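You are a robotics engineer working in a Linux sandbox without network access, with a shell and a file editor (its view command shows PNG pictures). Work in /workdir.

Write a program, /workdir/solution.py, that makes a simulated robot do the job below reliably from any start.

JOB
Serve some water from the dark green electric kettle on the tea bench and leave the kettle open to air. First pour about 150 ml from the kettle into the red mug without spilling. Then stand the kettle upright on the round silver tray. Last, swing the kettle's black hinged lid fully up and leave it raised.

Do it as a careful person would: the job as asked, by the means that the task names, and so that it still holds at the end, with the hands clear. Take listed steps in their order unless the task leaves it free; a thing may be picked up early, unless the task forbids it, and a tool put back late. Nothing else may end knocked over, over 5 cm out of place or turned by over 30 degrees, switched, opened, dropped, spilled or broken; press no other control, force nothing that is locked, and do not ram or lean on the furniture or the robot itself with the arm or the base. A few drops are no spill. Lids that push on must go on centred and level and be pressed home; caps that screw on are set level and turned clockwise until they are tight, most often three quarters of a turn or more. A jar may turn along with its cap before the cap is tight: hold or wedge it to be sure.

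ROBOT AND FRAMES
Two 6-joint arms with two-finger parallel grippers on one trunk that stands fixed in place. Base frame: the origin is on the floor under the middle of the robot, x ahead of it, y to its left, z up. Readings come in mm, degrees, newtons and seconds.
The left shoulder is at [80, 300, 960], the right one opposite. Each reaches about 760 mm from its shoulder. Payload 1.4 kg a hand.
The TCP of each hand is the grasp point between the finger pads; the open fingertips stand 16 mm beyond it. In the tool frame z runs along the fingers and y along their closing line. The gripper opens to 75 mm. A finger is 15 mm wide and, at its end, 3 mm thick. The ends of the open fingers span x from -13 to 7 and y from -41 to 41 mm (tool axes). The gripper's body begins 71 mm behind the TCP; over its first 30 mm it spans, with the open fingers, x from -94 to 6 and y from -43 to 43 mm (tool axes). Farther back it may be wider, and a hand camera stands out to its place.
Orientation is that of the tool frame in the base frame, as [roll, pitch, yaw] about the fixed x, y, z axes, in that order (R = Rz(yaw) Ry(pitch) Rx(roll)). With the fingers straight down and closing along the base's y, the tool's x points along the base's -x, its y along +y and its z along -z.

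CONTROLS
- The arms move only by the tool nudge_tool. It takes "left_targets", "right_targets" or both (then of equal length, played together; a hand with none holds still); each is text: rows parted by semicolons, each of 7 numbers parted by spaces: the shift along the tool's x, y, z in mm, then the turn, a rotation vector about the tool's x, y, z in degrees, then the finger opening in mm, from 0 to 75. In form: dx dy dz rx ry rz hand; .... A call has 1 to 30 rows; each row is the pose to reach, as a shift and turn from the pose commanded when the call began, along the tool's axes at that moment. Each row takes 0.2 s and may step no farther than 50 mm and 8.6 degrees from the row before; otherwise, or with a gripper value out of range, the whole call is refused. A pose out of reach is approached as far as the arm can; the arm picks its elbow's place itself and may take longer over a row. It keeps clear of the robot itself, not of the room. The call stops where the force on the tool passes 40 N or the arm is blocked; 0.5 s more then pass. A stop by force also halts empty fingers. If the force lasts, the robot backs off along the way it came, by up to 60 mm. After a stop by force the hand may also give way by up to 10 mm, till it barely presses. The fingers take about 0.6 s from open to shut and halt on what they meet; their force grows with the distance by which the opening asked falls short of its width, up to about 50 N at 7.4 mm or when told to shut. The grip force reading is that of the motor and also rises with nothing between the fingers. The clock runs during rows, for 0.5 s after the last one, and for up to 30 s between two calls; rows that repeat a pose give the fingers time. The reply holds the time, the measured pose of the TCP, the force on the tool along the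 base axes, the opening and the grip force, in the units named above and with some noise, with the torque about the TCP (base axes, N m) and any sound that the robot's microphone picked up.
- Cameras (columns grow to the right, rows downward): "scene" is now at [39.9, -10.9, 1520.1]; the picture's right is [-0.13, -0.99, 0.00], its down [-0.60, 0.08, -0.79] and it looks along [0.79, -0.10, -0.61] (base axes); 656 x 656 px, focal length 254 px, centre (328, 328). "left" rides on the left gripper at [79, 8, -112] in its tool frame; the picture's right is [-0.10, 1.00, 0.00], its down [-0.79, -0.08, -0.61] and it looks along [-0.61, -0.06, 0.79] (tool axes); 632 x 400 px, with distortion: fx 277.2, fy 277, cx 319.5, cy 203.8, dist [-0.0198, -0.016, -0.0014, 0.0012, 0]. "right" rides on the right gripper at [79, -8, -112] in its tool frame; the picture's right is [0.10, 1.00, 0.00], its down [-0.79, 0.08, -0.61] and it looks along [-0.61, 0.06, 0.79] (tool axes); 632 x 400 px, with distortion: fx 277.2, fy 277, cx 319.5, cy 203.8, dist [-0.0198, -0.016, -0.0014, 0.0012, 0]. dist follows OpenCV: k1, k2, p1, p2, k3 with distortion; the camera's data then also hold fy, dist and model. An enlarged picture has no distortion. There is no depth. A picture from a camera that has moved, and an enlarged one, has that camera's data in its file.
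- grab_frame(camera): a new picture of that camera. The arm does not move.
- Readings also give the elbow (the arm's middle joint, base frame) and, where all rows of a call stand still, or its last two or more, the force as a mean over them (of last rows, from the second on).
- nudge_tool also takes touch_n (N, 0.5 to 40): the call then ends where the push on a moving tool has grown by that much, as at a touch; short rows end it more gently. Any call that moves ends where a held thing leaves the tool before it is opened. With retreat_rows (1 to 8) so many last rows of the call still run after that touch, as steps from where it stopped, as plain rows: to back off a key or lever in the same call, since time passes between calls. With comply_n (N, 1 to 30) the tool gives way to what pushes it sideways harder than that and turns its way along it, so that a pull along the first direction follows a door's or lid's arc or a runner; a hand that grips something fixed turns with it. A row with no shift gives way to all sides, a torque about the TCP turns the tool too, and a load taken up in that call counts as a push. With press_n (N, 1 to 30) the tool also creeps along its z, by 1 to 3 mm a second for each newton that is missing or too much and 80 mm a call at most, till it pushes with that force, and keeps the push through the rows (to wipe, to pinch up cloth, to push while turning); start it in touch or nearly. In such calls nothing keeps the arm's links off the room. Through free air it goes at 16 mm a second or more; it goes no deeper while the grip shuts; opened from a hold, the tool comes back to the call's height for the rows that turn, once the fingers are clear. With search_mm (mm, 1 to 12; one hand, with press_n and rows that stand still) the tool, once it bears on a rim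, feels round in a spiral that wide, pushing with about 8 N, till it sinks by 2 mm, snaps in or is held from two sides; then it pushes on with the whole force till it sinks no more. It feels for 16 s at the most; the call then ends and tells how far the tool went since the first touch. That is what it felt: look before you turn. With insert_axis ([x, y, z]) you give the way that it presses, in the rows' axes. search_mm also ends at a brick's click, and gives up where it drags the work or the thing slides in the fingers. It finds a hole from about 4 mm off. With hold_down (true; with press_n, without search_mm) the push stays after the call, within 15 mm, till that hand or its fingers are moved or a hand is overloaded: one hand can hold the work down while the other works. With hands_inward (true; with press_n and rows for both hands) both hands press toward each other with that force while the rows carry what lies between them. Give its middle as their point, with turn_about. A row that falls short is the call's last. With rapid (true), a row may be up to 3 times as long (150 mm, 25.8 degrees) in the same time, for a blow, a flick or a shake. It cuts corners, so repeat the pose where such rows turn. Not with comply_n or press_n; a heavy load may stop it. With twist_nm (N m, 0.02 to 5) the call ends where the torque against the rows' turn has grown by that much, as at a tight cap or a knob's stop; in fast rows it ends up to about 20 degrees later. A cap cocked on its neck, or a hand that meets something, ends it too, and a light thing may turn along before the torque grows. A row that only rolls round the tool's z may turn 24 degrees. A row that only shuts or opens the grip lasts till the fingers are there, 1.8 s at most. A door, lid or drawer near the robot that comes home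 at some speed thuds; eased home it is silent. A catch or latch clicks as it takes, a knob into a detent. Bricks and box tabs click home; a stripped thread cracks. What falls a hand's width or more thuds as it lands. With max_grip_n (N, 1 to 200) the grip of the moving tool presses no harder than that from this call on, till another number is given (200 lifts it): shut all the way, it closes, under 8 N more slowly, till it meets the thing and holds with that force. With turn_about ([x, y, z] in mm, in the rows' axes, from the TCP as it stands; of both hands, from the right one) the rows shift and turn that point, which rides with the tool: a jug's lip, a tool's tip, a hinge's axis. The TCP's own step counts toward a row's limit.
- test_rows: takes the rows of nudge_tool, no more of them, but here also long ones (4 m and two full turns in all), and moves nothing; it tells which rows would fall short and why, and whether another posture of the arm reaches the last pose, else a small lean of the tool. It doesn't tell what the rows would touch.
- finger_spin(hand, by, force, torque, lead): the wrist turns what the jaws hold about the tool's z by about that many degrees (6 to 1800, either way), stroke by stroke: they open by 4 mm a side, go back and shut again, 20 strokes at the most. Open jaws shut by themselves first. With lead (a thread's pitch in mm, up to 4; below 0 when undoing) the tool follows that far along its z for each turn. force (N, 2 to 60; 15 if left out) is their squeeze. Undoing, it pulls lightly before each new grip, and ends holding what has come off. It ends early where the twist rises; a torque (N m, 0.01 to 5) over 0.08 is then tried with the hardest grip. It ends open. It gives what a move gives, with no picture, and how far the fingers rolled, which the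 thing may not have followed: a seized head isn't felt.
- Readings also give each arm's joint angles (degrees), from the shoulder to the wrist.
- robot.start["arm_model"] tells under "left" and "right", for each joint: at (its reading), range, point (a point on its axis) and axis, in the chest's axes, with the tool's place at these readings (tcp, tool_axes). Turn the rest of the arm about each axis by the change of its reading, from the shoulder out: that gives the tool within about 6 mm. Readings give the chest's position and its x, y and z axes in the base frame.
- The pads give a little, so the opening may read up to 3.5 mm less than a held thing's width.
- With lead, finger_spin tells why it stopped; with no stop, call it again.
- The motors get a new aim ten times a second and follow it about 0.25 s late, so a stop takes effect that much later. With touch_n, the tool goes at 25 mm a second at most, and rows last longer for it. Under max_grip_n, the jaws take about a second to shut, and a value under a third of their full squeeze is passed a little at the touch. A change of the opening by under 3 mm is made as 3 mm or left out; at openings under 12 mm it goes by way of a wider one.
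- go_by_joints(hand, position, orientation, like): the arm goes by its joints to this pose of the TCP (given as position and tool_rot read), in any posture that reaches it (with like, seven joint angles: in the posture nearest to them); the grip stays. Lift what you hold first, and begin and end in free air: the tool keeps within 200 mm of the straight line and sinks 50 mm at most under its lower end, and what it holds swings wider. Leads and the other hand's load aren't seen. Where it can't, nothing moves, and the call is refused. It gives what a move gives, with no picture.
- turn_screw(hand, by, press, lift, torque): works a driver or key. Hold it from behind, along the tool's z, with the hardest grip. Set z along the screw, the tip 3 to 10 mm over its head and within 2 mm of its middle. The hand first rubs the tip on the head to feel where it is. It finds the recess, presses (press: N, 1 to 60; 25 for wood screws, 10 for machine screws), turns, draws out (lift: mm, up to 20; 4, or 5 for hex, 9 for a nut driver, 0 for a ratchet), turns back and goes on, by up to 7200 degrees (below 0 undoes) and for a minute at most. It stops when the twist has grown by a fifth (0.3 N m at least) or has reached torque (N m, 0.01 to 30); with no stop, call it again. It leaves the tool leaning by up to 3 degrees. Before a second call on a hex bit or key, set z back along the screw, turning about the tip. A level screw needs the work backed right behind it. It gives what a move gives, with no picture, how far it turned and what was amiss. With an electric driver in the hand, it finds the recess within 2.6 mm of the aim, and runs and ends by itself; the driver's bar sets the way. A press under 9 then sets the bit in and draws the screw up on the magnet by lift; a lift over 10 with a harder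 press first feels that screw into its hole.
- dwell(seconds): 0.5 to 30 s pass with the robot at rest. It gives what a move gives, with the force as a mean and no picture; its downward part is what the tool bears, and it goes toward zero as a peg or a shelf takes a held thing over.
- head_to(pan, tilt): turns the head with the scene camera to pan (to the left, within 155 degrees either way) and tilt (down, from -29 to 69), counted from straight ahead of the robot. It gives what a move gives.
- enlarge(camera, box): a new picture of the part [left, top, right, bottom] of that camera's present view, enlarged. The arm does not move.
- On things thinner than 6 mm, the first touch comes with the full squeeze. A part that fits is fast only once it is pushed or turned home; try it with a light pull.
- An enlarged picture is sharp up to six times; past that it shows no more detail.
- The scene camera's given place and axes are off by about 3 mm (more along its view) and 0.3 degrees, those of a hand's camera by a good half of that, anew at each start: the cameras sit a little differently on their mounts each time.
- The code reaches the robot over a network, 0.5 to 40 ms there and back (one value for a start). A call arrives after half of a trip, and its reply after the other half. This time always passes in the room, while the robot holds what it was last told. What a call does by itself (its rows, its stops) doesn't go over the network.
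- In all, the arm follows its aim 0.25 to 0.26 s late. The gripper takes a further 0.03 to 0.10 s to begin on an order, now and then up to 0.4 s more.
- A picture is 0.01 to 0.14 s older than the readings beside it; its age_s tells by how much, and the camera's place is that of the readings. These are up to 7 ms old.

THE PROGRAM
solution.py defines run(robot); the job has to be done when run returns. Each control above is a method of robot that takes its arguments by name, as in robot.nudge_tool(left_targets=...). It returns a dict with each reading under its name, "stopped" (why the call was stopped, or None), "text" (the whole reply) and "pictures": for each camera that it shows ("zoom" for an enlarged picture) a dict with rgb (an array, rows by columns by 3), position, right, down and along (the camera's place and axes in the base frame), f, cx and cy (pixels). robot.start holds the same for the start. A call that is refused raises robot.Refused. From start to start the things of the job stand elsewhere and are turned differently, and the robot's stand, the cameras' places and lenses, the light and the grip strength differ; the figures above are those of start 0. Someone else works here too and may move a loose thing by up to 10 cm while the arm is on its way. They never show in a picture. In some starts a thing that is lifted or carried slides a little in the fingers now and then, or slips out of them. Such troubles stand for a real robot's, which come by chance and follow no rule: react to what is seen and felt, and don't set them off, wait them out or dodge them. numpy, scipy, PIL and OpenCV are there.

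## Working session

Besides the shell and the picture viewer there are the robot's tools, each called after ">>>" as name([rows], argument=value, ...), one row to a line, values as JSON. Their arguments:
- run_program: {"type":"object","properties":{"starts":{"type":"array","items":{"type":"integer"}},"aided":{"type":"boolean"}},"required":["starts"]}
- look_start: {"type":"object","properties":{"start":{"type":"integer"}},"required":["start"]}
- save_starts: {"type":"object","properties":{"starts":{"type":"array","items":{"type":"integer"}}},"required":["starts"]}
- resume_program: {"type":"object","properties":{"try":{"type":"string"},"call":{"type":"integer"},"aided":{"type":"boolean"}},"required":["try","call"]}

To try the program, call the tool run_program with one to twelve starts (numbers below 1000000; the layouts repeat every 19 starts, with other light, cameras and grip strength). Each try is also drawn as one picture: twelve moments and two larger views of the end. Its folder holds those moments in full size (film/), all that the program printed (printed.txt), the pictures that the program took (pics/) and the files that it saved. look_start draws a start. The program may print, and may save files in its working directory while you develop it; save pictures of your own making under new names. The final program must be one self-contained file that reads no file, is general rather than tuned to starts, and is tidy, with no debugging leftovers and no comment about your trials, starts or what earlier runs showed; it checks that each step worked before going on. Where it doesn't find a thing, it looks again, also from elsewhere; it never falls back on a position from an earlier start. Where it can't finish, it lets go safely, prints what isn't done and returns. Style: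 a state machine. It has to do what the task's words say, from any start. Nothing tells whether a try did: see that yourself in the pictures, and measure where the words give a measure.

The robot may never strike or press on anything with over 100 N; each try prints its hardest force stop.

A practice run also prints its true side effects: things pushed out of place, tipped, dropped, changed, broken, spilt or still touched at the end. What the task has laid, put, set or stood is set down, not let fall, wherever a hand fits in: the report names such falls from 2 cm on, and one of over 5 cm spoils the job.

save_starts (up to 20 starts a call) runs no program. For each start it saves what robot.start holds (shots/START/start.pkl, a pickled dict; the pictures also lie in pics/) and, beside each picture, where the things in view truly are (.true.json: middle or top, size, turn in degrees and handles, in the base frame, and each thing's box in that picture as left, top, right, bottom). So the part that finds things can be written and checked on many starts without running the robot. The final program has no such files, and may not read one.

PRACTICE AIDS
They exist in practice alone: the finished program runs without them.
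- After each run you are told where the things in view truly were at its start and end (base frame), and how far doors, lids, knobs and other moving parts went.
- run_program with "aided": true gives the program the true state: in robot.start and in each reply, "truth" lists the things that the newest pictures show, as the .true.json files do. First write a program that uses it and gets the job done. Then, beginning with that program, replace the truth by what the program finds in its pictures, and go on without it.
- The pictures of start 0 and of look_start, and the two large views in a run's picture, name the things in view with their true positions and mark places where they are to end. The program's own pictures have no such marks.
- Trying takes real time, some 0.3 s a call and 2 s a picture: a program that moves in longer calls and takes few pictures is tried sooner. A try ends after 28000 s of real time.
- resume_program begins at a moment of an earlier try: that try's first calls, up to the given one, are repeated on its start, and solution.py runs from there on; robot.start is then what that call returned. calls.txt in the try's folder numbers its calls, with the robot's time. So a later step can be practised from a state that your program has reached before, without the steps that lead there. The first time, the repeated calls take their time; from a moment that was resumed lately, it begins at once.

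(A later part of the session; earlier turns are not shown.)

```bash
cd /workdir && cat src/a_math.py src/c_vision.py
```

```text
import itertools
import math
from functools import partial

import cv2
import numpy as np
from scipy.optimize import least_squares
from scipy.spatial.distance import cdist
from scipy.spatial.transform import Rotation

# ---------------------------------------------------------------- geometry (mm, degrees, newtons)

UP = np.array([0.0, 0.0, 1.0])
NOTHING = np.zeros((0, 4))


def rot(axis, degrees):
    x, y, z = np.asarray(axis, float) / np.linalg.norm(axis)
    cross = np.array([[0, -z, y], [z, 0, -x], [-y, x, 0]])
    angle = math.radians(degrees)
    return np.eye(3) + math.sin(angle) * cross + (1 - math.cos(angle)) * cross @ cross


def rotvec(R):
    return np.degrees(Rotation.from_matrix(R).as_rotvec())


def pose(R, p):
    T = np.eye(4)
    T[:3, :3], T[:3, 3] = R, p
    return T


def shift(x=0.0, y=0.0, z=0.0):
    return pose(np.eye(3), [x, y, z])


def inv(T):
    return pose(T[:3, :3].T, -T[:3, :3].T @ T[:3, 3])


def apply(T, points):
    return np.asarray(points, float) @ T[:3, :3].T + T[:3, 3]


def heading(degrees):
    return np.array([math.cos(math.radians(degrees)), math.sin(math.radians(degrees)), 0.0])


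def bearing(v):
    return math.degrees(math.atan2(v[1], v[0]))


def wrap(degrees):
    return (degrees + 180.0) % 360.0 - 180.0


def standing(p, yaw):
    return pose(rot(UP, yaw), p)


def lean(T):
    return math.degrees(math.acos(min(1.0, max(-1.0, T[2, 2]))))


def blend(A, B, s):
    turn = Rotation.from_matrix(A[:3, :3].T @ B[:3, :3]).as_rotvec()
    return pose(A[:3, :3] @ Rotation.from_rotvec(turn * s).as_matrix(), A[:3, 3] * (1 - s) + B[:3, 3] * s)


def gap(A, B):
    cosine = (np.trace(A[:3, :3].T @ B[:3, :3]) - 1) / 2
    return np.linalg.norm(A[:3, 3] - B[:3, 3]), math.degrees(math.acos(min(1.0, max(-1.0, cosine))))


def between(A, B, step=15.0, turn=4.0):
    """Poses from just after A up to B."""
    far, angle = gap(A, B)
    n = max(1, math.ceil(far / step), math.ceil(angle / turn))
    return [blend(A, B, (i + 1) / n) for i in range(n)]


def placed(T, balls):
    """Balls, as rows of centre and radius, moved by T."""
    return np.column_stack([apply(T, balls[:, :3]), balls[:, 3]])


def room(A, B):
    """The least gap between two sets of balls."""
    return (cdist(A[:, :3], B[:, :3]) - A[:, 3:] - B[:, 3]).min()


def sight_gaps(eye, points, balls):
    """The gap that each point's line of sight leaves to the nearest ball."""
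    sight, centres = points - eye, balls[:, :3] - eye
    s = np.clip(sight @ centres.T / (sight ** 2).sum(1, keepdims=True), 0, 1)
    return (np.linalg.norm(s[..., None] * sight[:, None] - centres, axis=2) - balls[:, 3]).min(1, initial=np.inf)


def hand_axes(yaw, pitch):
    """Tool axes with the fingers along the heading yaw, pitched down, and closing horizontally."""
    return rot(UP, yaw) @ rot([0, 1, 0], pitch + 90)


class Linkage:
    """One arm's kinematics. Joints: bearing, shoulder, elbow, wrist pitch, wrist yaw, roll."""

    ROOT, UPPER, FORE, BEND, LINK, HAND, OFFSET = 20.0, 264.0, 252.3, 13.76, 74.0, 166.3, 44.0
    LOW = np.array([-148.0, -88, 2, -88, -88, -118])
    HIGH = np.array([148.0, 118, 175, 88, 88, 118])
    STIFFNESS = np.array([80.0, 80, 80, 10, 10, 10])      # N m per radian
    FINGER = np.array([[0.0, 1, 10, 9], [-4, 4, -5, 13], [-9, 8, -23, 18], [-14, 12, -43, 24], [-55, 0, -52, 32]])
    PALM = np.array([[-15.0, 40, -74, 26], [-15, -40, -74, 26], [-18, 0, -82, 38], [-62, 0, -85, 48],
                     [-44, 0, -130, 42], [-44, 0, -172, 42], [-85, 0, -166, 42]])
    CAMERA = np.array([[42.0, 0, -110, 22], [74, 0, -118, 24], [97, 0, -127, 19]])

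    def __init__(self, side):
        self.sign = 1.0 if side == "left" else -1.0
        self.base = np.array([60.0, 300.0 * self.sign, 960.0])

    def from_reading(self, a):
        return np.array([-self.sign * a[0], a[1], a[3], a[4], self.sign * (a[5] - 90), -self.sign * a[6]])

    def chain(self, q):
        """A point on each joint's axis, each axis, and the tool's pose."""
        out, left = heading(q[0]), heading(q[0] + 90)

        def along(a):
            return out * math.sin(math.radians(a)) + UP * math.cos(math.radians(a))

        shoulder = self.base + self.ROOT * out
        elbow = shoulder + self.UPPER * along(q[1])
        fore = elbow + self.FORE * along(q[1] + q[2] - self.BEND)
        link, under = along(q[1] + q[2] + q[3]), along(q[1] + q[2] + q[3] + 90)
        wrist = fore + self.LINK * link
        c, s = math.cos(math.radians(q[4])), math.sin(math.radians(q[4]))
        z, side = c * link + s * left, c * left - s * link
        c, s = math.cos(math.radians(q[5])), math.sin(math.radians(q[5]))
        x, y = c * under + s * side, c * side - s * under
        tool = pose(np.column_stack([x, y, z]), wrist + self.HAND * z + self.OFFSET * x)
        return np.array([self.base, shoulder, elbow, fore, wrist, wrist]), np.array([UP, left, left, left, -under, z]), tool

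    def tool(self, q):
        return self.chain(q)[2]

    def solve(self, T):
        """The joints for a tool pose, or None where it is too far."""
        x, z = T[:3, 0], T[:3, 2]
        w = T[:3, 3] - self.HAND * z - self.OFFSET * x - self.base
        out, left = heading(bearing(w)), heading(bearing(w) + 90)
        sine = max(-1.0, min(1.0, z @ left))
        a = math.atan2(z @ out, z[2])
        if a < -math.pi / 2:
            a += 2 * math.pi
        link, under = out * math.sin(a) + UP * math.cos(a), out * math.cos(a) - UP * math.sin(a)
        side = math.sqrt(1 - sine * sine) * left - sine * link
        r, h = w @ out - self.ROOT - self.LINK * math.sin(a), w[2] - self.LINK * math.cos(a)
        c = (r * r + h * h - self.UPPER ** 2 - self.FORE ** 2) / (2 * self.UPPER * self.FORE)
        if abs(c) > 1:
            return None
        e = math.acos(c)
        shoulder = math.degrees(math.atan2(r, h) - math.atan2(self.FORE * math.sin(e), self.UPPER + self.FORE * c))
        elbow = math.degrees(e) + self.BEND
        return np.array([bearing(w), shoulder, elbow, math.degrees(a) - shoulder - elbow,
                         math.degrees(math.asin(sine)), math.degrees(math.atan2(x @ side, x @ under))])

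    def margin(self, q):
        """Degrees left to the nearest joint limit or to the stretched elbow."""
        if q is None:
            return -99.0
        return float(min((q - self.LOW).min(), (self.HIGH - q).min(), q[2] - self.BEND - 12))

    def offset(self, q, force, point, couple=(0, 0, 0)):
        """How far beyond q the soft joints must be aimed for the tool to exert a force at a point of its own, and a couple."""
        origins, axes, tool = self.chain(q)
        torque = ((np.cross(apply(tool, point) - origins, force) / 1000 + couple) * axes).sum(1)
        return np.degrees(torque / self.STIFFNESS)

    def balls(self, q, opening):
        """The arm as balls; the camera's come last."""
        origins, _, tool = self.chain(q)
        finger = self.FINGER + [0, opening / 2, 0, 0]
        s = np.linspace(0, 1, 6)[:, None]
        links = np.vstack([origins[1] + s[3:] * (origins[2] - origins[1]), origins[2] + s[1:] * (origins[3] - origins[2])])
        return np.vstack([np.column_stack([links, np.full(len(links), 42.0)]),
                          placed(tool, np.vstack([finger, finger * [1, -1, 1, 1], self.PALM, self.CAMERA]))])

    def arc(self, A, B):
        """Poses from A to B that swing about the arm's root and so keep the wrist's attitude."""
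        a, b = (standing(self.base, self.solve(T)[0]) for T in (A, B))
        return [blend(a, b, s) @ blend(inv(a) @ A, inv(b) @ B, s) for s in np.linspace(0, 1, len(between(A, B)) + 1)[1:]]

# ---------------------------------------------------------------- fitting outlines to pictures

GREEN, RED, EDGE = range(3)     # what marks an outline: green inside it, red inside it, or any contrast


def unit(v):
    return v / (np.linalg.norm(v, axis=-1, keepdims=True) + 1e-9)


def ring(radius, z, start=0.0, end=360.0):
    a = np.radians(np.linspace(start, end, int(abs(end - start) / 4) + 2))
    return np.column_stack([radius * np.cos(a), radius * np.sin(a), np.full(len(a), float(z))])


def traced(corners, step=4.0):
    """Evenly spaced points along a chain of corners."""
    corners = np.asarray(corners, float)
    way = np.concatenate([[0.0], np.cumsum(np.linalg.norm(np.diff(corners, axis=0), axis=1))])
    n = max(2, round(way[-1] / step))
    return np.column_stack([np.interp((np.arange(n) + 0.5) * way[-1] / n, way, c) for c in corners.T])


def outline(eye, corners, cue, inside=None, radius=0.0, step=4.0):
    """Rows of point, outward direction across the line of sight, and cue. With no inside, both flanks of a tube."""
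    points = traced(corners, step)
    across = unit(np.cross(points - eye, np.gradient(points, axis=0)))
    if inside is None:
        points, across = np.vstack([points, points]), np.vstack([across, -across])
    else:
        across *= np.sign(((points - inside) * across).sum(1, keepdims=True))
    return np.column_stack([points + radius * across, across, np.full(len(points), cue)])


def flanks(eye, profile, cue):
    """The two sides of a turned body with this profile of (radius, z)."""
    r, z = traced(profile).T
    cosine = (r - np.gradient(r, z) * (z - eye[2])) / math.hypot(eye[0], eye[1])
    if np.abs(cosine).max() > 0.97:
        return np.zeros((0, 7))
    angles = [math.atan2(eye[1], eye[0]) + side * np.arccos(cosine) for side in (1, -1)]
    return np.vstack([outline(eye, np.column_stack([r * np.cos(a), r * np.sin(a), z]), cue, UP * z.mean()) for a in angles])


def rounded(eye, centre, radii):
    """The outline of an ellipsoid."""
    sight = unit((eye - centre) / radii)
    u = unit(np.cross(sight, [0.1, 0.2, 1.0]))
    circle = ring(1, 0)
    return outline(eye, centre + radii * (circle[:, :1] * u + circle[:, 1:2] * np.cross(sight, u)), EDGE, centre, step=2.5)


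def unhidden(eye, rows, solid):
    """The rows whose line of sight passes through no part of the solid."""
    points = rows[:, :3] + 1.5 * rows[:, 3:6]
    path = points[:, None] + unit(eye - points)[:, None] * np.r_[4:40:4, 40:220:9][:, None]
    return rows[~solid(path).any(1)]


def spread(shifts, turns, about=(0, 0, 0)):
    """The covariance of a pose that is unsure by these shifts along, and turns about, its own axes through a point."""
    twists = np.eye(6)
    twists[3:, :3] = np.cross(about, np.eye(3)) * math.pi / 180
    twists *= np.r_[np.broadcast_to(shifts, 3), np.broadcast_to(turns, 3)][:, None]
    return twists.T @ twists


class View:
    """A picture, its camera, and the balls (centre and radius) of what may stand in front."""

    def __init__(self, picture, balls):
        axes = np.column_stack([picture["right"], picture["down"], picture["along"]])
        self.frame = pose(Rotation.from_matrix(axes).as_matrix(), picture["position"])
        self.f, self.centre = picture["f"], np.array([picture["cx"], picture["cy"]])
        self.size = np.array(picture["rgb"].shape[1::-1])
        self.balls = balls
        self.logs = np.log(cv2.GaussianBlur(np.asarray(picture["rgb"], np.float32), (0, 0), 0.8) + 8)
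        hue = self.logs[..., 1] - self.logs[..., 0]
        hue -= np.median(np.append(hue[np.abs(hue + 0.08) < 0.2], -0.08))
        self.cues = np.dstack([np.clip((hue - 0.12) / 0.24, 0, 1), np.clip((-hue - 0.12) / 0.6, 0, 1), self.logs.mean(2)])

    def project(self, points):
        local = apply(inv(self.frame), points)
        return self.centre + self.f * local[..., :2] / np.maximum(local[..., 2:], 1.0)

    def on_level(self, pixels, z):
        """Where the pixels' rays meet the height z."""
        pixels = (np.asarray(pixels, float) - self.centre) / self.f
        rays = np.concatenate([pixels, np.ones_like(pixels[..., :1])], -1) @ self.frame[:3, :3].T
        return self.frame[:3, 3] + rays * (z - self.frame[2, 3]) / rays[..., 2:]

    def sample(self, image, points):
        uv = self.project(points).astype(np.float32)
        return cv2.remap(image, uv[..., 0], uv[..., 1], cv2.INTER_LINEAR, borderMode=cv2.BORDER_REPLICATE)

    def shows(self, points):
        uv = self.project(points)
        return (sight_gaps(self.frame[:3, 3], points, self.balls) > 0) & ((uv > 3) & (uv < self.size - 4)).all(1)

    def edges(self, model, T, offsets):
        """The model's visible outline at the pose T, and how strongly an edge peaks at each offset across it."""
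        rows = model(apply(inv(T), self.frame[:3, 3]))
        rows = rows[self.shows(apply(T, rows[:, :3]))]
        if len(rows) == 0:
            return rows, np.zeros((0, len(offsets)))
        points, across = apply(T, rows[:, :3]), rows[:, 3:6] @ T[:3, :3].T
        along = unit(np.cross(across, points - self.frame[:3, 3]))
        lines = points[:, None] + across[:, None] * offsets[:, None]
        half = max(0.7, offsets[1] - offsets[0]) * across[:, None]
        step = sum(self.sample(self.cues, lines + a * along[:, None] - half) - self.sample(self.cues, lines + a * along[:, None] + half)
                   for a in (-1.2, 0, 1.2)) / 3
        contrast = np.abs(step[..., EDGE]) + 0.4 * np.abs(step[..., GREEN]) + 0.4 * np.abs(step[..., RED])
        cue = rows[:, 6:] if offsets[-1] > 10 else EDGE       # colour finds an outline from afar, contrast places it best
        strength = np.where(cue == GREEN, step[..., GREEN], np.where(cue == RED, step[..., RED], contrast))
        strength = cv2.GaussianBlur(np.maximum(strength, 0), (5, 1), 1.0)
        peak = (strength > np.roll(strength, 1, 1)) & (strength >= np.roll(strength, -1, 1))
        peak[:, [0, -1]] = False
        peaks = peak * strength ** 2 / (strength ** 2 + 0.15 ** 2)
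        return rows, peaks / np.maximum(1.0, peaks.sum(1, keepdims=True) / max(1.5, offsets[-1] / 8))


def fit(views, model, guess, unsure, reaches=(25.0, 8.0, 3.0)):
    """The pose near the guess that lays the model's outline on the views' edges, and how many points found one of how many."""
    prior = np.linalg.inv(unsure)
    random = np.random.default_rng(1)
    twist, T, found, rows = np.zeros(6), guess, 0, []
    for reach in reaches:
        offsets = np.linspace(-reach, reach, 65 if reach > 5 else 25)
        rows, peaks = map(np.vstack, zip(*(view.edges(model, T, offsets) for view in views)))
        if len(rows) < 20:
            return guess, 0, len(rows)
        J = np.column_stack([rows[:, 3:6], np.cross(rows[:, :3], rows[:, 3:6]) * math.pi / 180])
        JJ = (J[:, :, None] * J[:, None, :]).reshape(-1, 36)
        scatter = np.linalg.inv(prior + JJ.mean(0).reshape(6, 6) * (1.5 / reach) ** 2)
        steps = random.multivariate_normal(np.zeros(6), scatter, 80 if reach > 5 else 8, check_valid="ignore")
        steps[0] = 0
        for width in np.maximum(reach / np.array([5.0, 9.0, 16.0]), 0.6):
            kernel = np.exp(-0.5 * ((offsets[:, None] - offsets) / width) ** 2)
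            masses, moments = peaks @ kernel, (peaks * offsets) @ kernel
            for _ in range(4):
                at = np.arange(len(rows)), np.clip(np.rint((steps @ J.T + reach) / (offsets[1] - offsets[0])), 0, len(offsets) - 1).astype(int)
                mass = masses[at]
                trust = 0.5 / width ** 2 / (mass + 0.2)
                normal = ((trust * mass) @ JJ).reshape(-1, 6, 6) + prior
                steps = np.linalg.solve(normal, ((trust * moments[at]) @ J - prior @ twist)[..., None])[..., 0]
        best = np.argmax(np.log(mass + 0.2).sum(1) - ((twist + steps) @ prior * (twist + steps)).sum(1))
        twist, found = twist + steps[best], int((mass[best] > 0.15).sum())
        T = T @ pose(Rotation.from_rotvec(steps[best, 3:], degrees=True).as_matrix(), steps[best, :3])
    return T, found, len(rows)
```

```bash
cd /workdir && cat src/y_dev.py src/x_truth.py; cat dev/ed.py; cat lg resume.sh; cat dev/g4.py; cat dev/t3.py
```

```text
import pickle, inspect, time, traceback
np.set_printoptions(precision=1, suppress=True, linewidth=220)
MODEL = {"kettle c": (29, 0, 98), "kettle h": (122.6, 0, 113), "kettle lid c": (1, 0.5, 199), "kettle lid h": (-15, 0, 222),
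         "kettle lid p": (59.3, 0, 199), "ax": (59.3, 100, 199), "kettle switch c": (53, -96.7, 22), "kettle switch h": (56, -101, 26), "kettle switch p": (34.2, -63, 22)}
D = {"n": 0, "calls": 0, "clock": 0, "fits": 0}

def thing(name):
    t = [x for x in D.get("truth") or [] if x["name"] == name and "centre" in x]
    return t[0] if t else None

def true_kettle():
    p = {}
    for x in D.get("truth") or []:
        if x["name"].startswith("kettle") and "centre" in x:
            p[x["name"] + " c"] = x["centre"]
            p[x["name"] + " h"] = x["handles"][0]
            if "pivot" in x:
                p[x["name"] + " p"] = x["pivot"]
            if x["name"] == "kettle lid":
                p["ax"] = np.array(x["pivot"]) + 100 * np.array(x["axis"])
                if abs(x["now"]) > 1:
                    del p["kettle lid c"], p["kettle lid h"]
    if len(p) < 4:
        return None
    A = np.array([MODEL[k] for k in p], float)
    B = np.array([p[k] for k in p], float)
    R = Rotation.align_vectors(B - B.mean(0), A - A.mean(0))[0].as_matrix()
    return pose(R, B.mean(0) - R @ A.mean(0))

def true_mug():
    m = thing("mug")
    return None if m is None else np.array(m["centre"]) - 19.5 * heading(m["yaw"]) - 49 * UP

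def say(*a):
    print("%4d %5.1f" % (D["calls"], D["clock"]), *a, file=LOG, flush=True)

def kdesc():
    K = true_kettle()
    if K is None: return ""
    lid = thing("kettle lid")
    return "trueK %s yaw %.0f lean %.1f lid %s" % (K[:3, 3], bearing(K[:, 0]), lean(K), lid and lid["now"])

class Spy:
    def __init__(self, robot):
        self.r, self.start, self.Refused = robot, robot.start, robot.Refused
        D["truth"] = robot.start.get("truth")
    def __getattr__(self, name):
        def call(**k):
            D["calls"] += 1
            r = getattr(self.r, name)(**k)
            D["clock"] = r.get("clock", D["clock"])
            if r.get("truth"):
                names = {x["name"] for x in r["truth"]}
                D["truth"] = r["truth"] + [x for x in D["truth"] if x["name"] not in names and not x["name"].startswith("kettle")]
            if r.get("heard"): say("heard", r["heard"])
            if r.get("stopped"): say("STOPPED", r["stopped"])
            D["reply"] = r
            return r
        return call

_View_init = View.__init__
def _vi(self, picture, balls):
    _View_init(self, picture, balls); self.rgb, self.call = picture["rgb"], D["calls"]; self.png = cv2.imencode(".png", np.asarray(picture["rgb"]))[1]
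View.__init__ = _vi

def overlay(view, model, T):
    im = getattr(view, "im", None)
    if im is None: im = view.im = (255 * (np.asarray(view.rgb) / 255.) ** 0.75).astype(np.uint8)[:, :, ::-1].copy()
    off = np.linspace(-3, 3, 25)
    rows, peaks = view.edges(model, T, off)
    if len(rows):
        for (u, v), o in zip(view.project(apply(T, rows[:, :3])), (peaks @ np.exp(-0.5 * (off / 0.6) ** 2)) > 0.15):
            cv2.circle(im, (int(round(u * 4)), int(round(v * 4))), 4, (0, 255, 255) if o else (255, 0, 255), -1, cv2.LINE_AA, 2)
    cv2.imwrite("fit_%03d.jpg" % view.call, im)

_fit = fit
def fit(*a, **k):
    r = _fit(*a, **k); D.setdefault("last", []).append(r); return r

_best_fit = best_fit
def best_fit(view, model, guesses, *a, **k):
    D["last"] = []
    T = _best_fit(view, model, guesses, *a, **k)
    B, found, total = max(D["last"], key=lambda r: r[1] - 0.35 * r[2])
    name = getattr(model, "__name__", "kettle_model")[:-6]
    extra = ""
    if name == "kettle" and true_kettle() is not None:
        E = inv(true_kettle()) @ B
        extra = "vs true %s %s" % (apply(B, BAR) - apply(true_kettle(), BAR), rotvec(E[:3, :3]))
    if name == "mug" and true_mug() is not None:
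        extra = "vs true %s" % (B[:3, 3] - true_mug())
    say("  fit", inspect.stack()[1].function, name, "%d/%d n%d" % (found, total, len(D["last"])), "FAIL" if T is None else "", B[:3, 3], "moved %.0f/%.1f" % gap(guesses[0], B), extra)
    if name != "body": overlay(view, model, B)
    D.setdefault("dump", []).append(dict(call=view.call, who=inspect.stack()[1].function, name=name, lid=getattr(model, "keywords", {}).get("lid", 0), guesses=guesses, a=a, T=B, found=found, total=total,
        K=true_kettle(), mug=true_mug(), tray=thing("serving tray") and thing("serving tray")["centre"], frame=view.frame.copy(), f=view.f, centre=view.centre, balls=view.balls, png=view.png))
    return T
_water_in = water_in
def water_in(view, mug):
    r = _water_in(view, mug); j = D["job"]
    K, m = true_kettle(), true_mug()
    say("  WATER tilt %.1f" % j.tipping, np.array(r), "" if K is None or m is None else "lean %.1f spout %s" % (lean(K), rot(UP, -bearing(-K[:, 0] + K[:, 2])) @ (apply(K, SPOUT) - m)),
        "err", j.right.pose[:3, 3] - j.right.target[:3, 3])
    return r

def traced_call(cls, name, after=None):
    f = getattr(cls, name)
    def g(self, *a, **k):
        if after is None: say("==", name, kdesc()); checkpoint(self, name)
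        r = f(self, *a, **k)
        if after: after(self, *a)
        return r
    g.__name__ = name
    setattr(cls, name, g)

def armdesc(arm):
    return "%s pos %s err %s dq %s lag %.0f w %.1f load %s" % (arm.side, arm.pose[:3, 3], arm.pose[:3, 3] - arm.target[:3, 3], arm.joints - arm.goal, gap(arm.reading, arm.command)[0], arm.width, arm.load[:3])

for name in "prepare survey turn take carry aim pour place unlatch swing recover give_up".split():
    if hasattr(Job, name): traced_call(Job, name)
traced_call(Arm, "follow", lambda arm, *a: say("    mv", armdesc(arm), kdesc() if arm in D["job"].engaged else ""))
traced_call(Arm, "fingers", lambda arm, o: say("  fingers", o, armdesc(arm), kdesc()))
traced_call(Arm, "correct", lambda arm, *e: say("  correct", arm.side, "bias", arm.bias))

def flat(o):
    if isinstance(o, View): return ("View", {k: getattr(o, k) for k in ("frame", "f", "centre", "size", "balls")})
    return o

def checkpoint(job, name):
    own = lambda o, *skip: {k: flat(v) for k, v in vars(o).items() if k not in ("robot", "links", "arms", "prepare") + skip}
    D["ckpt"].append(pickle.dumps(dict(state=name, call=D["calls"], truth=D.get("truth"), job=own(job, "left", "right", "head", "layout", "engaged"), engaged={a.side: d for a, d in job.engaged.items()},
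        left=own(job.left), right=own(job.right), head=own(job.head), layout=own(job.layout))))

def restored(robot):
    import base64
    c = pickle.loads(base64.b64decode(RESUME))
    def make(cls, d, **more):
        o = cls.__new__(cls)
        for k, v in d.items(): setattr(o, k, make(View, v[1]) if isinstance(v, tuple) and isinstance(v[0], str) and v[0] == "View" else v)
        vars(o).update(more); return o
    arms = tuple(make(Arm, c[s], robot=robot, links=Linkage(s)) for s in ("left", "right"))
    job = make(Job, c["job"], robot=robot, arms=arms, left=arms[0], right=arms[1], head=make(Head, c["head"], robot=robot, arms=arms), layout=make(Layout, c["layout"]),
               engaged={a: dict(c["engaged"])[a.side] for a in arms if a.side in c["engaged"]})
    D["calls"] = c["call"]; D["truth"] = D["truth"] or c["truth"]
    job.prepare = getattr(job, globals().get("RESUME_STATE") or c["state"])
    return job

def run(robot):
    global LOG
    LOG = open("log.txt", "w")
    D.update(calls=0, clock=0, dump=[], ckpt=[])
    job = D["job"] = restored(Spy(robot)) if "RESUME" in globals() else Job(Spy(robot))
    try:
        job.run()
    except SystemExit:
        pass
    except Exception:
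        traceback.print_exc(file=LOG); print("CRASH", traceback.format_exc()[-300:])
    say("end", kdesc())
    pickle.dump(D.get("dump"), open("dump.pkl", "wb"))
    pickle.dump(D["ckpt"], open("ckpt.pkl", "wb"))

_nudge = nudge
def nudge(robot, plans, **o):
    try:
        _nudge(robot, plans, **o)
    finally:
        if len(plans) > 1: say("  TUG", *[armdesc(a) for a in plans], kdesc())

import pickle
np.set_printoptions(precision=1, suppress=True, linewidth=200)
MODEL = {"kettle c": (29, 0, 98), "kettle h": (122.6, 0, 113), "kettle lid c": (1, 0.5, 199), "kettle lid h": (-15, 0, 222),
         "kettle lid p": (59.3, 0, 199), "ax": (59.3, 100, 199), "kettle switch c": (53, -96.7, 22), "kettle switch h": (56, -101, 26), "kettle switch p": (34.2, -63, 22)}

def thing(r, name):
    return [x for x in r["truth"] if x["name"] == name and "centre" in x][0]

def true_kettle(r):
    p = {}
    for x in r["truth"]:
        if x["name"].startswith("kettle"):
            p[x["name"] + " c"] = x["centre"]
            p[x["name"] + " h"] = x["handles"][0]
            if "pivot" in x:
                p[x["name"] + " p"] = x["pivot"]
            if x["name"] == "kettle lid":
                p["ax"] = np.array(x["pivot"]) + 100 * np.array(x["axis"])
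                if abs(x["now"]) > 1:
                    del p["kettle lid c"], p["kettle lid h"]
    A = np.array([MODEL[k] for k in p], float)
    B = np.array([p[k] for k in p], float)
    R = Rotation.align_vectors(B - B.mean(0), A - A.mean(0))[0].as_matrix()
    return pose(R, B.mean(0) - R @ A.mean(0))

def true_mug(r):
    m = thing(r, "mug")
    return standing(np.array(m["centre"]) - 19.5 * heading(m["yaw"]) - 49 * UP, m["yaw"])

def show(arm, tag=""):
    r, s = arm.reply, arm.side
    out = "%s t=%.1f pos %s err %s dq %s lag %.0f w %.1f" % (tag, r["clock"], arm.pose[:3, 3], arm.pose[:3, 3] - arm.goal[:3, 3], arm.joints - arm.links.solve(arm.goal), gap(arm.pose, arm.command)[0], arm.width)
    if r.get("heard"):
        out += " heard " + str(r["heard"])
    print(out)

def inhand(arm, G, tag=""):
    K = true_kettle(arm.reply)
    D = inv(arm.pose) @ K @ G
    print("%s t=%.1f K %s lean %.1f | in hand %s rot %s w %.1f lag %.0f err %s" % (tag, arm.reply["clock"], K[:3, 3], lean(K), D[:3, 3], rotvec(D[:3, :3]), arm.width, gap(arm.pose, arm.command)[0], arm.pose[:3, 3] - arm.goal[:3, 3]))
    return K

def ready(arm, b=0):
    if arm.goal[2, 3] < 1000:
        arm.line(shift(z=1025 - arm.goal[2, 3]) @ arm.goal, Arm.FREE)
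    arm.swing(np.array([b, -55, 135, 20, 0, 0.0]), Arm.FREE)

def zoom(robot, c, p, R, camera="scene"):
    d = np.array(p) - c["position"]
    z = d @ c["along"]
    u, v, h = c["cx"] + c["f"] * (d @ c["right"]) / z, c["cy"] + c["f"] * (d @ c["down"]) / z, R * c["f"] / z
    H, W = c["rgb"].shape[:2]
    return robot.enlarge(camera=camera, box=[max(0, int(u - h)), max(0, int(v - h)), min(W, int(u + h)), min(H, int(v + h))])

def save(arms, **more):
    pickle.dump(({a.side: {k: v for k, v in vars(a).items() if k in ("command", "goal", "grip", "trim", "weight", "centre")} for a in arms}, more), open("state_%d.pkl" % round(max(a.reply["clock"] for a in arms)), "wb"))

def sub(f,a,b):
    f='/workdir/src/'+f; s=open(f).read(); assert s.count(a)==1,(f,a,s.count(a)); open(f,'w').write(s.replace(a,b))
#!/bin/bash
# lg RUN [pattern] : short log
grep -v "  mv \|fit mug_in\|fit pour\|kettle_near body\|correct" /workdir/runs/$1/log.txt | grep -E "${2:-.}" | sed -E 's/ +/ /g; s/\[ /[/g; s/dq \[[^]]*\]//; s/load \[[^]]*\]//' | cut -c1-${3:-170}
#!/bin/bash
# resume.sh RUN STATE[:n] [extra files]
cd /workdir; run=$1; st=$2; shift 2
./build.sh src/y_dev.py "$@"
python3 - $run $st <<'P'
import sys,pickle,base64
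name,_,n=sys.argv[2].partition(':')
c=[c for c in pickle.load(open('runs/%s/ckpt.pkl'%sys.argv[1],'rb')) if pickle.loads(c)['state']==name][int(n or 0)]
open('solution.py','a').write('\nRESUME = "%s"\n'%base64.b64encode(c).decode())
print('resume',sys.argv[1],'call',pickle.loads(c)['call'])
P

def swing(self):
    left, layout = self.left, self.layout
    knob = self.lid_grips()[1]
    K = layout.kettle
    T = K @ lid_pose(layout.lid) @ knob
    model = partial(kettle_model, lid=layout.lid)
    low = shift(z=-50) @ T @ shift(z=-125)
    left.travel(left.joints_for(low), layout.clearance(layout.kettle_balls(), self.right.balls()), OPENING)
    left.settle()
    seen = best_fit(left.look(NOTHING), model, around(K, 15), spread(15, 3, BAR))
    left.correct(seen @ knob, K @ knob)
    left.line(shift(z=5) @ T @ shift(z=-100), Arm.GENTLE)
    left.line(backed(T, NEAR), Arm.GENTLE); left.settle()
    seen = best_fit(left.look(NOTHING), model, around(K, 4), spread(4, 1.5, BAR))
    left.correct(seen @ knob, K @ knob)
    self.engaged[left] = 0
    left.line(T, Arm.GENTLE); left.settle()
    left.fingers(0.0)
    a0 = layout.lid
    for angle in (a0 + .1, 12, 40, 70, 78, 82, 86):
        left.trace([K @ lid_pose(a) @ knob for a in np.linspace(a0, angle, 16)], Arm.GENTLE); a0 = angle
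        left.settle(1.5)
        v = self.head.close(apply(K, 150 * UP), 220)
        best_fit(v, partial(kettle_model, lid=min(82, angle)), around(K, 4), spread(5, 2))
        best_fit(left.look(NOTHING), partial(kettle_model, lid=min(82, angle)), [K], spread(4, 1.5, BAR))
        print(angle, kdesc(), left.pose[:3, 3] - left.target[:3, 3], left.width)
    left.fingers(46.0); print(kdesc())
    raise SystemExit
Job.swing = swing
__name__='x'
exec(open('/workdir/dev/t1.py').read())
class Rb: start=pickle.load(open('shots/0/start.pkl','rb'))
arms=[Arm(Rb,'left'),Arm(Rb,'right')]; RL=arms[1].links
def layout(s):
    K,m,tr,e=truth(s); w=Layout(); w.kettle,w.mug,w.tray,w.edge=K,m,tr,(heading(0),e); return w
def desc(G): return '(%d,%d)'%(round(wrap(bearing(G[:,2])-180)),round(-math.degrees(math.asin(G[2,2]))))
def plan_turns(w):
    o=''
    for i in range(4):
        if w.can_take(RL,w.kettle): break
        arm,G,path=w.turning(arms); w.kettle=path[-1]
        o+=' %s%s->%s %d'%(arm.side[0],desc(G),w.kettle[:2,3].round(),bearing(w.kettle[:,0]))
    else: o+=' FAIL'
    spot=w.lifting_spot(RL); K=carried(RL,np.zeros(3),spot); path=w.slide_to(K)
    return o+' | take wr %d spot %s sag %d ease %d'%(RL.solve(w.kettle@CARRY_GRIP)[4],spot[:2].round(),sag(RL,RL.solve(K@CARRY_GRIP),inv(CARRY_GRIP)),w.ease(RL,[T@CARRY_GRIP for T in path]))
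if len(sys.argv)>1 and sys.argv[1]=='a':
  for s in range(19):
    w=layout(s); t=time.time(); o=plan_turns(w)+' %.1fs || '%(time.time()-t)
    for wr in (-84,-76):
        K=carried(RL,np.zeros(3),w.tray+4*UP,wrist=wr); q=RL.solve(K@CARRY_GRIP); sc,h,k=w.opening(arms,K)
        o+=' [%d m%d s%d: %d %s %d]'%(wr,RL.margin(q),sag(RL,q,inv(CARRY_GRIP)),sc,desc(h),-math.degrees(math.asin(k[2,2])))
    print(s,o)
```

```bash
cd /workdir && ls runs | tail -12; for r in 036_start4 036_start12 035_start0; do echo "--- $r"; awk '/== unlatch/{p=1} /TUG/{if(p){exit}} p' runs/$r/log.txt | grep -E "right|== unl" | sed -E 's/ +/ /g; s/\[ /[/g; s/dq \[[^]]*\]//; s/load \[[^]]*\]//' | cut -c1-190 | tail -12; done
```

```text
032_start0
033_start2
034_start2
035_start0
035_start3
035_start7
036_start12
036_start18
036_start3
036_start4
036_start9
037_start4
--- 036_start4
 201 294.3 correct right bias [1.6 3. -2.9 6.3 -5. 7. ]
 202 296.6 mv right pos [450.7 -158.1 1046.4] err [-0.2 0.4 6.6]  lag 5 w 51.8  
 203 297.3 mv right pos [451. -157.5 1041.8] err [0.1 1. 2. ]  lag 4 w 51.8  
 204 298.0 mv right pos [452. -158.6 1040.9] err [1.1 -0.1 1.1]  lag 5 w 51.8  
 205 298.0 correct right bias [1.3 4.1 -2.1 2.2 -6.2 8.1]
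 206 300.2 mv right pos [494.6 -170.8 1021.4] err [-1.9 -0.7 -4.5]  lag 3 w 51.8  trueK [544.4 -63.1 924. ] yaw -119 lean 0.0 lid -0.0
 207 300.9 mv right pos [497.2 -168.6 1026.5] err [0.8 1.4 0.7]  lag 2 w 51.8  trueK [544.4 -63.1 924. ] yaw -119 lean 0.0 lid -0.0
 208 302.4 fingers 31.0 right pos [497.1 -171. 1025.7] err [0.7 -1. -0.1]  lag 2 w 31.0  trueK [545.6 -60.6 924. ] yaw -119 lean 0.1 lid -0.0
 209 303.9 mv right pos [515.2 -176.8 1019.3] err [-2.1 -1.5 -1.9]  lag 4 w 31.0  trueK [546.3 -60.7 924.1] yaw -118 lean 0.1 lid -0.0
 210 304.6 mv right pos [515.8 -177. 1019. ] err [-1.5 -1.7 -2.2]  lag 6 w 31.0  trueK [546.3 -60.7 924.1] yaw -118 lean 0.1 lid -0.0
 211 306.1 fingers 0.0 right pos [514.7 -179.7 1015.5] err [-2.5 -4.5 -5.8]  lag 10 w 20.0  trueK [550. -53.4 930.2] yaw -119 lean 5.3 lid -0.0
 212 306.9 mv right pos [514.4 -179.5 1015.5] err [-0.3 0.3 0. ]  lag 1 w 20.0  trueK [549.7 -53.7 929.9] yaw -119 lean 4.8 lid -0.0
--- 036_start12
 152 230.2 mv right pos [460.2 -206.2 1072.8] err [-1.9 -2.5 -1.9]  lag 4 w 52.4  
 153 230.9 mv right pos [460.2 -206.2 1072.8] err [-1.9 -2.5 -1.9]  lag 4 w 52.4  
 154 231.6 mv right pos [461.9 -203.5 1074.7] err [-0.2 0.1 0. ]  lag 3 w 52.4  
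 155 231.6 correct right bias [0. -2.9 -1.2 2.4 1.4 1.3]
 156 233.8 mv right pos [495.7 -220. 1039. ] err [-1.6 0.9 -1.3]  lag 4 w 52.4  
 157 234.5 mv right pos [497.9 -219.3 1041.2] err [0.7 1.6 0.8]  lag 2 w 52.4  
 158 234.5 correct right bias [0.8 -3.3 -0.4 2.7 -1.6 3.2]
 159 236.6 mv right pos [538.1 -241. 1026.1] err [-1.4 0.5 -0.3]  lag 4 w 52.4  trueK [610. -147. 924.1] yaw -130 lean 0.2 lid -0.0
 160 238.2 fingers 31.0 right pos [538.5 -240.9 1025.9] err [-1. 0.6 -0.5]  lag 4 w 31.3  trueK [610. -147. 924.1] yaw -130 lean 0.2 lid -0.0
 161 239.7 mv right pos [556.3 -250.1 1022.9] err [-2.4 0.8 1.1]  lag 5 w 31.3  trueK [612.4 -148.3 924. ] yaw -129 lean 0.1 lid -0.0
 162 241.2 fingers 0.0 right pos [556.1 -252.8 1023.5] err [-2.6 -1.9 1.8]  lag 6 w 20.4  trueK [617.6 -146. 925.6] yaw -131 lean 1.2 lid -0.0
 163 241.9 mv right pos [555.7 -252.4 1023.3] err [-0.4 0.4 -0.3]  lag 1 w 20.4  trueK [617.3 -146.2 925.6] yaw -131 lean 1.2 lid -0.0
--- 035_start0
 159 242.7 mv right pos [427.5 -249.9 1050.1] err [1.6 0.9 8.7]  lag 5 w 52.3  
 160 243.4 mv right pos [427.9 -250.2 1044.2] err [1.9 0.7 2.7]  lag 4 w 52.3  
 161 244.2 mv right pos [427.3 -250.6 1039.6] err [1.3 0.2 -1.9]  lag 3 w 52.3  
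 162 244.9 mv right pos [427.4 -250.6 1040. ] err [1.4 0.2 -1.4]  lag 3 w 52.3  
 163 244.9 correct right bias [3.4 0.9 -2.6 5.7 -6.5 5.3]
 164 247.1 mv right pos [465.5 -269.2 1021.4] err [-4.3 -1.8 -6.1]  lag 5 w 52.3  trueK [525.5 -161.7 924. ] yaw -126 lean 0.1 lid -0.0
 165 247.8 mv right pos [469.4 -267.7 1027.2] err [-0.4 -0.3 -0.3]  lag 3 w 52.3  trueK [525.5 -161.7 924. ] yaw -126 lean 0.1 lid -0.0
 166 249.3 fingers 31.0 right pos [469.5 -268.9 1027.6] err [-0.4 -1.5 0.1]  lag 3 w 31.2  trueK [526.3 -160.5 924. ] yaw -126 lean 0.0 lid -0.0
 167 250.8 mv right pos [488.4 -277.6 1023.5] err [-1.6 -2.6 0.6]  lag 4 w 31.5  trueK [529. -160.2 924. ] yaw -124 lean 0.1 lid -0.0
 168 251.5 mv right pos [488.6 -277.5 1023.8] err [-1.4 -2.5 0.9]  lag 6 w 31.5  trueK [529. -160.2 924. ] yaw -124 lean 0.1 lid -0.0
 169 253.0 fingers 0.0 right pos [488.6 -277.7 1023.1] err [-1.4 -2.7 0.2]  lag 7 w 20.3  trueK [535.8 -157. 925.5] yaw -126 lean 1.4 lid -0.0
 170 253.7 mv right pos [488.1 -278.6 1022.9] err [-0.5 -1. -0.2]  lag 1 w 20.3  trueK [535.7 -156.9 925.4] yaw -126 lean 1.2 lid -0.0
```

```bash
cd /workdir && cat dev/t1.py dev/vlib.py; ./lg 036_start9 "==" | head -30
```

```text
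exec(open('/workdir/dev/vlib.py').read())
def truth(s):
    t={x['name']:{**x,'centre':x.get('centre',x.get('top'))} for x in json.load(open(f'shots/{s}/pics/000_scene.true.json'))['things']}
    k=t['kettle']; c=np.array(k['centre'])-29*heading(k['yaw']); c[2]=920
    m=t['mug']; mc=np.array(m['centre'])-19.5*heading(m['yaw']); mc[2]=920
    tr=np.array(t['serving tray']['centre']); tr[2]=920
    return standing(c,k['yaw']),mc,tr,t['spoons drawer']['handles'][0][0]
if __name__=='__main__':
  for s in range(19):
    K,m,tr,e=truth(s); c=loadpic(f'shots/{s}/pics/000_scene'); v=View(c,NONE); t=time.time()
    k=patches(v,GREEN,BENCH+85,3000,60000); mm=patches(v,RED,BENCH+45,1500,14000); r=round_places(v); n,o=front_edge(v,[K[:3,3],m,tr])
    print(s,[(p-K[:3,3])[:2].round() for p in k],'|',[(p-m)[:2].round() for p in mm],'|',(r[0]-tr)[:2],'| edge',bearing(n).__round__(1),round(o-e),'%.1fs'%(time.time()-t))
  ims=[]
  for s in (19,24,32,33):
    d=pickle.load(open(f'runs/025_start{s}/data.pkl','rb'))
    print([x['axis'] for x in d['truth'] if 'spoons' in x['name']])
    for name,model,T in (('mug',mug_model,d['M']),('tray',tray_model,standing([*d['tray'][:2],920],0))):
        c=d['pics'][name]; v=View(c,NONE); T2,a,n=fit([v],model,shift(8,8)@T,spread([15,15,3],[.5,.5,.1])); print(name,T2[:3,3]-T[:3,3],a,n,agreement(v,model,T2))
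        if s in(19,33): ims.append(overlay(c,v,[(model,T2)],2))
  sheet(ims,2,800)
import pickle,sys,json,glob,os,time
for f in ('a_math','c_vision','d_things','e_arm','f_plan'):
    if os.path.exists('/workdir/src/%s.py'%f): exec(open('/workdir/src/%s.py'%f).read())
np.set_printoptions(precision=1,suppress=True,linewidth=200)
NONE=np.zeros((0,4))
def loadpic(f):
    c=json.load(open(f+'.json')); c['rgb']=cv2.imread(f+'.png')[:,:,::-1].copy()
    if 'dist' in c:
        Km=np.array([[c['f'],0,c['cx']],[0,c['fy'],c['cy']],[0,0,1]]); K2=Km.copy(); K2[1,1]=c['f']
        c['rgb']=cv2.undistort(c['rgb'],Km,np.array(c['dist'],float),None,K2)
    return c
def overlay(pic,view,items,S=1,gamma=0.7):
    im=cv2.resize((255*(pic['rgb']/255.)**gamma).astype(np.uint8)[:,:,::-1],None,fx=S,fy=S,interpolation=cv2.INTER_CUBIC)
    for model,T,*col in items:
        off=np.linspace(-3,3,25)
        rows,peaks=view.edges(model,T,off)
        ok=(peaks@np.exp(-0.5*(off/0.6)**2))>0.15
        for (u,v),o in zip((view.project(apply(T,rows[:,:3]))+.5)*S-.5,ok):
            cv2.circle(im,(int(round(u*4)),int(round(v*4))),4,col[0] if col else (0,255,255) if o else (255,0,255),-1,cv2.LINE_AA,2)
    return im
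def sheet(ims,cols,w,out='/tmp/m.png'):
    ims=[cv2.resize(i,(w,int(i.shape[0]*w/i.shape[1])),interpolation=cv2.INTER_AREA) for i in ims]
    rows=[ims[j:j+cols] for j in range(0,len(ims),cols)]
    hs=[max(i.shape[0] for i in r) for r in rows]
    W=np.zeros((sum(hs),cols*w,3),np.uint8)
    for j,r in enumerate(rows):
        for k,i in enumerate(r): W[sum(hs[:j]):sum(hs[:j])+i.shape[0],k*w:k*w+w]=i
    cv2.imwrite(out,W)
def diff(A,B):
    D=inv(A)@B
    return np.r_[D[:3,3],rotvec(D[:3,:3])]
def plot(curves,xr,yr,W=900,H=400,gx=10,gy=0.05):
    im=np.full((H,W,3),255,np.uint8)
    X=lambda x:int((x-xr[0])/(xr[1]-xr[0])*W); Y=lambda y:int(H-(y-yr[0])/(yr[1]-yr[0])*H)
    for x in np.arange(math.ceil(xr[0]/gx)*gx,xr[1],gx): cv2.line(im,(X(x),0),(X(x),H),(220,)*3); cv2.putText(im,'%g'%x,(X(x),H-4),0,.4,(0,0,0))
    for y in np.arange(math.ceil(yr[0]/gy)*gy,yr[1],gy): cv2.line(im,(0,Y(y)),(W,Y(y)),(220,)*3); cv2.putText(im,'%.2f'%y,(0,Y(y)),0,.4,(0,0,0))
    for i,(x,y) in enumerate(curves):
        col=cv2.cvtColor(np.uint8([[[int(150*i/max(1,len(curves)-1)),255,200]]]),cv2.COLOR_HSV2BGR)[0,0].tolist()
        cv2.polylines(im,[np.array([[X(a),Y(b)] for a,b in zip(x,y)],np.int32)],False,col,1,cv2.LINE_AA)
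    return im
def dumpview(e):
    v=View(dict(rgb=cv2.imdecode(e['png'],1),right=e['frame'][:3,0],down=e['frame'][:3,1],along=e['frame'][:3,2],position=e['frame'][:3,3],f=e['f'],cx=e['centre'][0],cy=e['centre'][1]),e['balls'])
    v.rgb=cv2.imdecode(e['png'],1); return v
def dumps(pat):
    for f in sorted(glob.glob('/workdir/runs/'+pat+'/dump.pkl')): yield f.split('/')[-2],pickle.load(open(f,'rb'))
def residuals(v,model,T,reach=5):
    off=np.linspace(-reach,reach,int(reach*8)+1); rows,peaks=v.edges(model,T,off)
    w=peaks*np.exp(-0.5*(off/3)**2); i=w.argmax(1); ok=peaks[np.arange(len(i)),i]>0.2
    return rows,np.where(ok,off[i],np.nan)
def dumped(run,pred=lambda d:True):
    out=[]
    for d in pickle.load(open('/workdir/runs/%s/dump.pkl'%run,'rb')):
        if not pred(d): continue
        F=d['frame']; pic=dict(rgb=cv2.imdecode(d['png'],1),right=F[:3,0],down=F[:3,1],along=F[:3,2],position=F[:3,3],f=d['f'],cx=d['centre'][0],cy=d['centre'][1])
        out.append((d,pic,View(pic,d['balls'])))
    return out
 0 0.0 == prepare trueK [443.6 221.1 920. ] yaw 92 lean 0.1 lid -0.0
 2 7.5 == survey trueK [443.6 221.1 920. ] yaw 92 lean 0.1 lid -0.0
 7 8.7 == turn trueK [443.6 221.1 920. ] yaw 92 lean 0.1 lid -0.0
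 23 37.2 == survey trueK [441.2 217.2 920. ] yaw 144 lean 0.1 lid -0.0
 28 38.3 == turn trueK [441.2 217.2 920. ] yaw 144 lean 0.1 lid -0.0
 46 73.0 == survey trueK [432.7 213.8 920. ] yaw -161 lean 0.0 lid -0.0
 51 74.0 == turn trueK [432.7 213.8 920. ] yaw -161 lean 0.0 lid -0.0
 69 108.2 == survey trueK [438.8 179.9 920. ] yaw -84 lean 0.2 lid -0.0
 74 109.2 == turn trueK [438.8 179.9 920. ] yaw -84 lean 0.2 lid -0.0
 94 140.9 == survey trueK [442.7 185. 920. ] yaw -91 lean 0.0 lid -0.0
 99 141.9 == turn trueK [442.7 185. 920. ] yaw -91 lean 0.0 lid -0.0
 121 176.2 == survey trueK [436.7 186.2 920. ] yaw -88 lean 0.0 lid -0.0
 126 177.3 == turn trueK [436.7 186.2 920. ] yaw -88 lean 0.0 lid -0.0
 147 210.1 == survey trueK [438.6 185.2 920. ] yaw -86 lean 0.1 lid -0.0
 152 211.2 == turn trueK [438.6 185.2 920. ] yaw -86 lean 0.1 lid -0.0
 173 244.3 == survey trueK [439.5 184.6 920. ] yaw -86 lean 0.0 lid -0.0
 178 245.4 == turn trueK [439.5 184.6 920. ] yaw -86 lean 0.0 lid -0.0
 199 278.7 == survey trueK [433.7 186.6 920.1] yaw -86 lean 0.1 lid -0.0
 204 279.7 == turn trueK [433.7 186.6 920.1] yaw -86 lean 0.1 lid -0.0
 228 315.2 == survey trueK [436.6 186.4 920.1] yaw -85 lean 0.1 lid -0.0
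 233 316.3 == turn trueK [436.6 186.4 920.1] yaw -85 lean 0.1 lid -0.0
 253 348.8 == survey trueK [437.7 188.1 920. ] yaw -85 lean 0.1 lid -0.0
 258 349.8 == turn trueK [437.7 188.1 920. ] yaw -85 lean 0.1 lid -0.0
 279 383.0 == survey trueK [440. 188. 920.] yaw -86 lean 0.0 lid -0.0
 284 384.0 == turn trueK [440. 188. 920.] yaw -86 lean 0.0 lid -0.0
 307 418.9 == survey trueK [434.2 191.6 920.1] yaw -86 lean 0.1 lid -0.0
 312 420.0 == turn trueK [434.2 191.6 920.1] yaw -86 lean 0.1 lid -0.0
 326 447.4 == survey trueK [435.6 192.8 920. ] yaw -89 lean 0.1 lid -0.0
 331 448.4 == take trueK [435.6 192.8 920. ] yaw -89 lean 0.1 lid -0.0
 351 479.4 == carry trueK [470.9 22.4 1050.9] yaw -121 lean 15.1 lid -0.0
```

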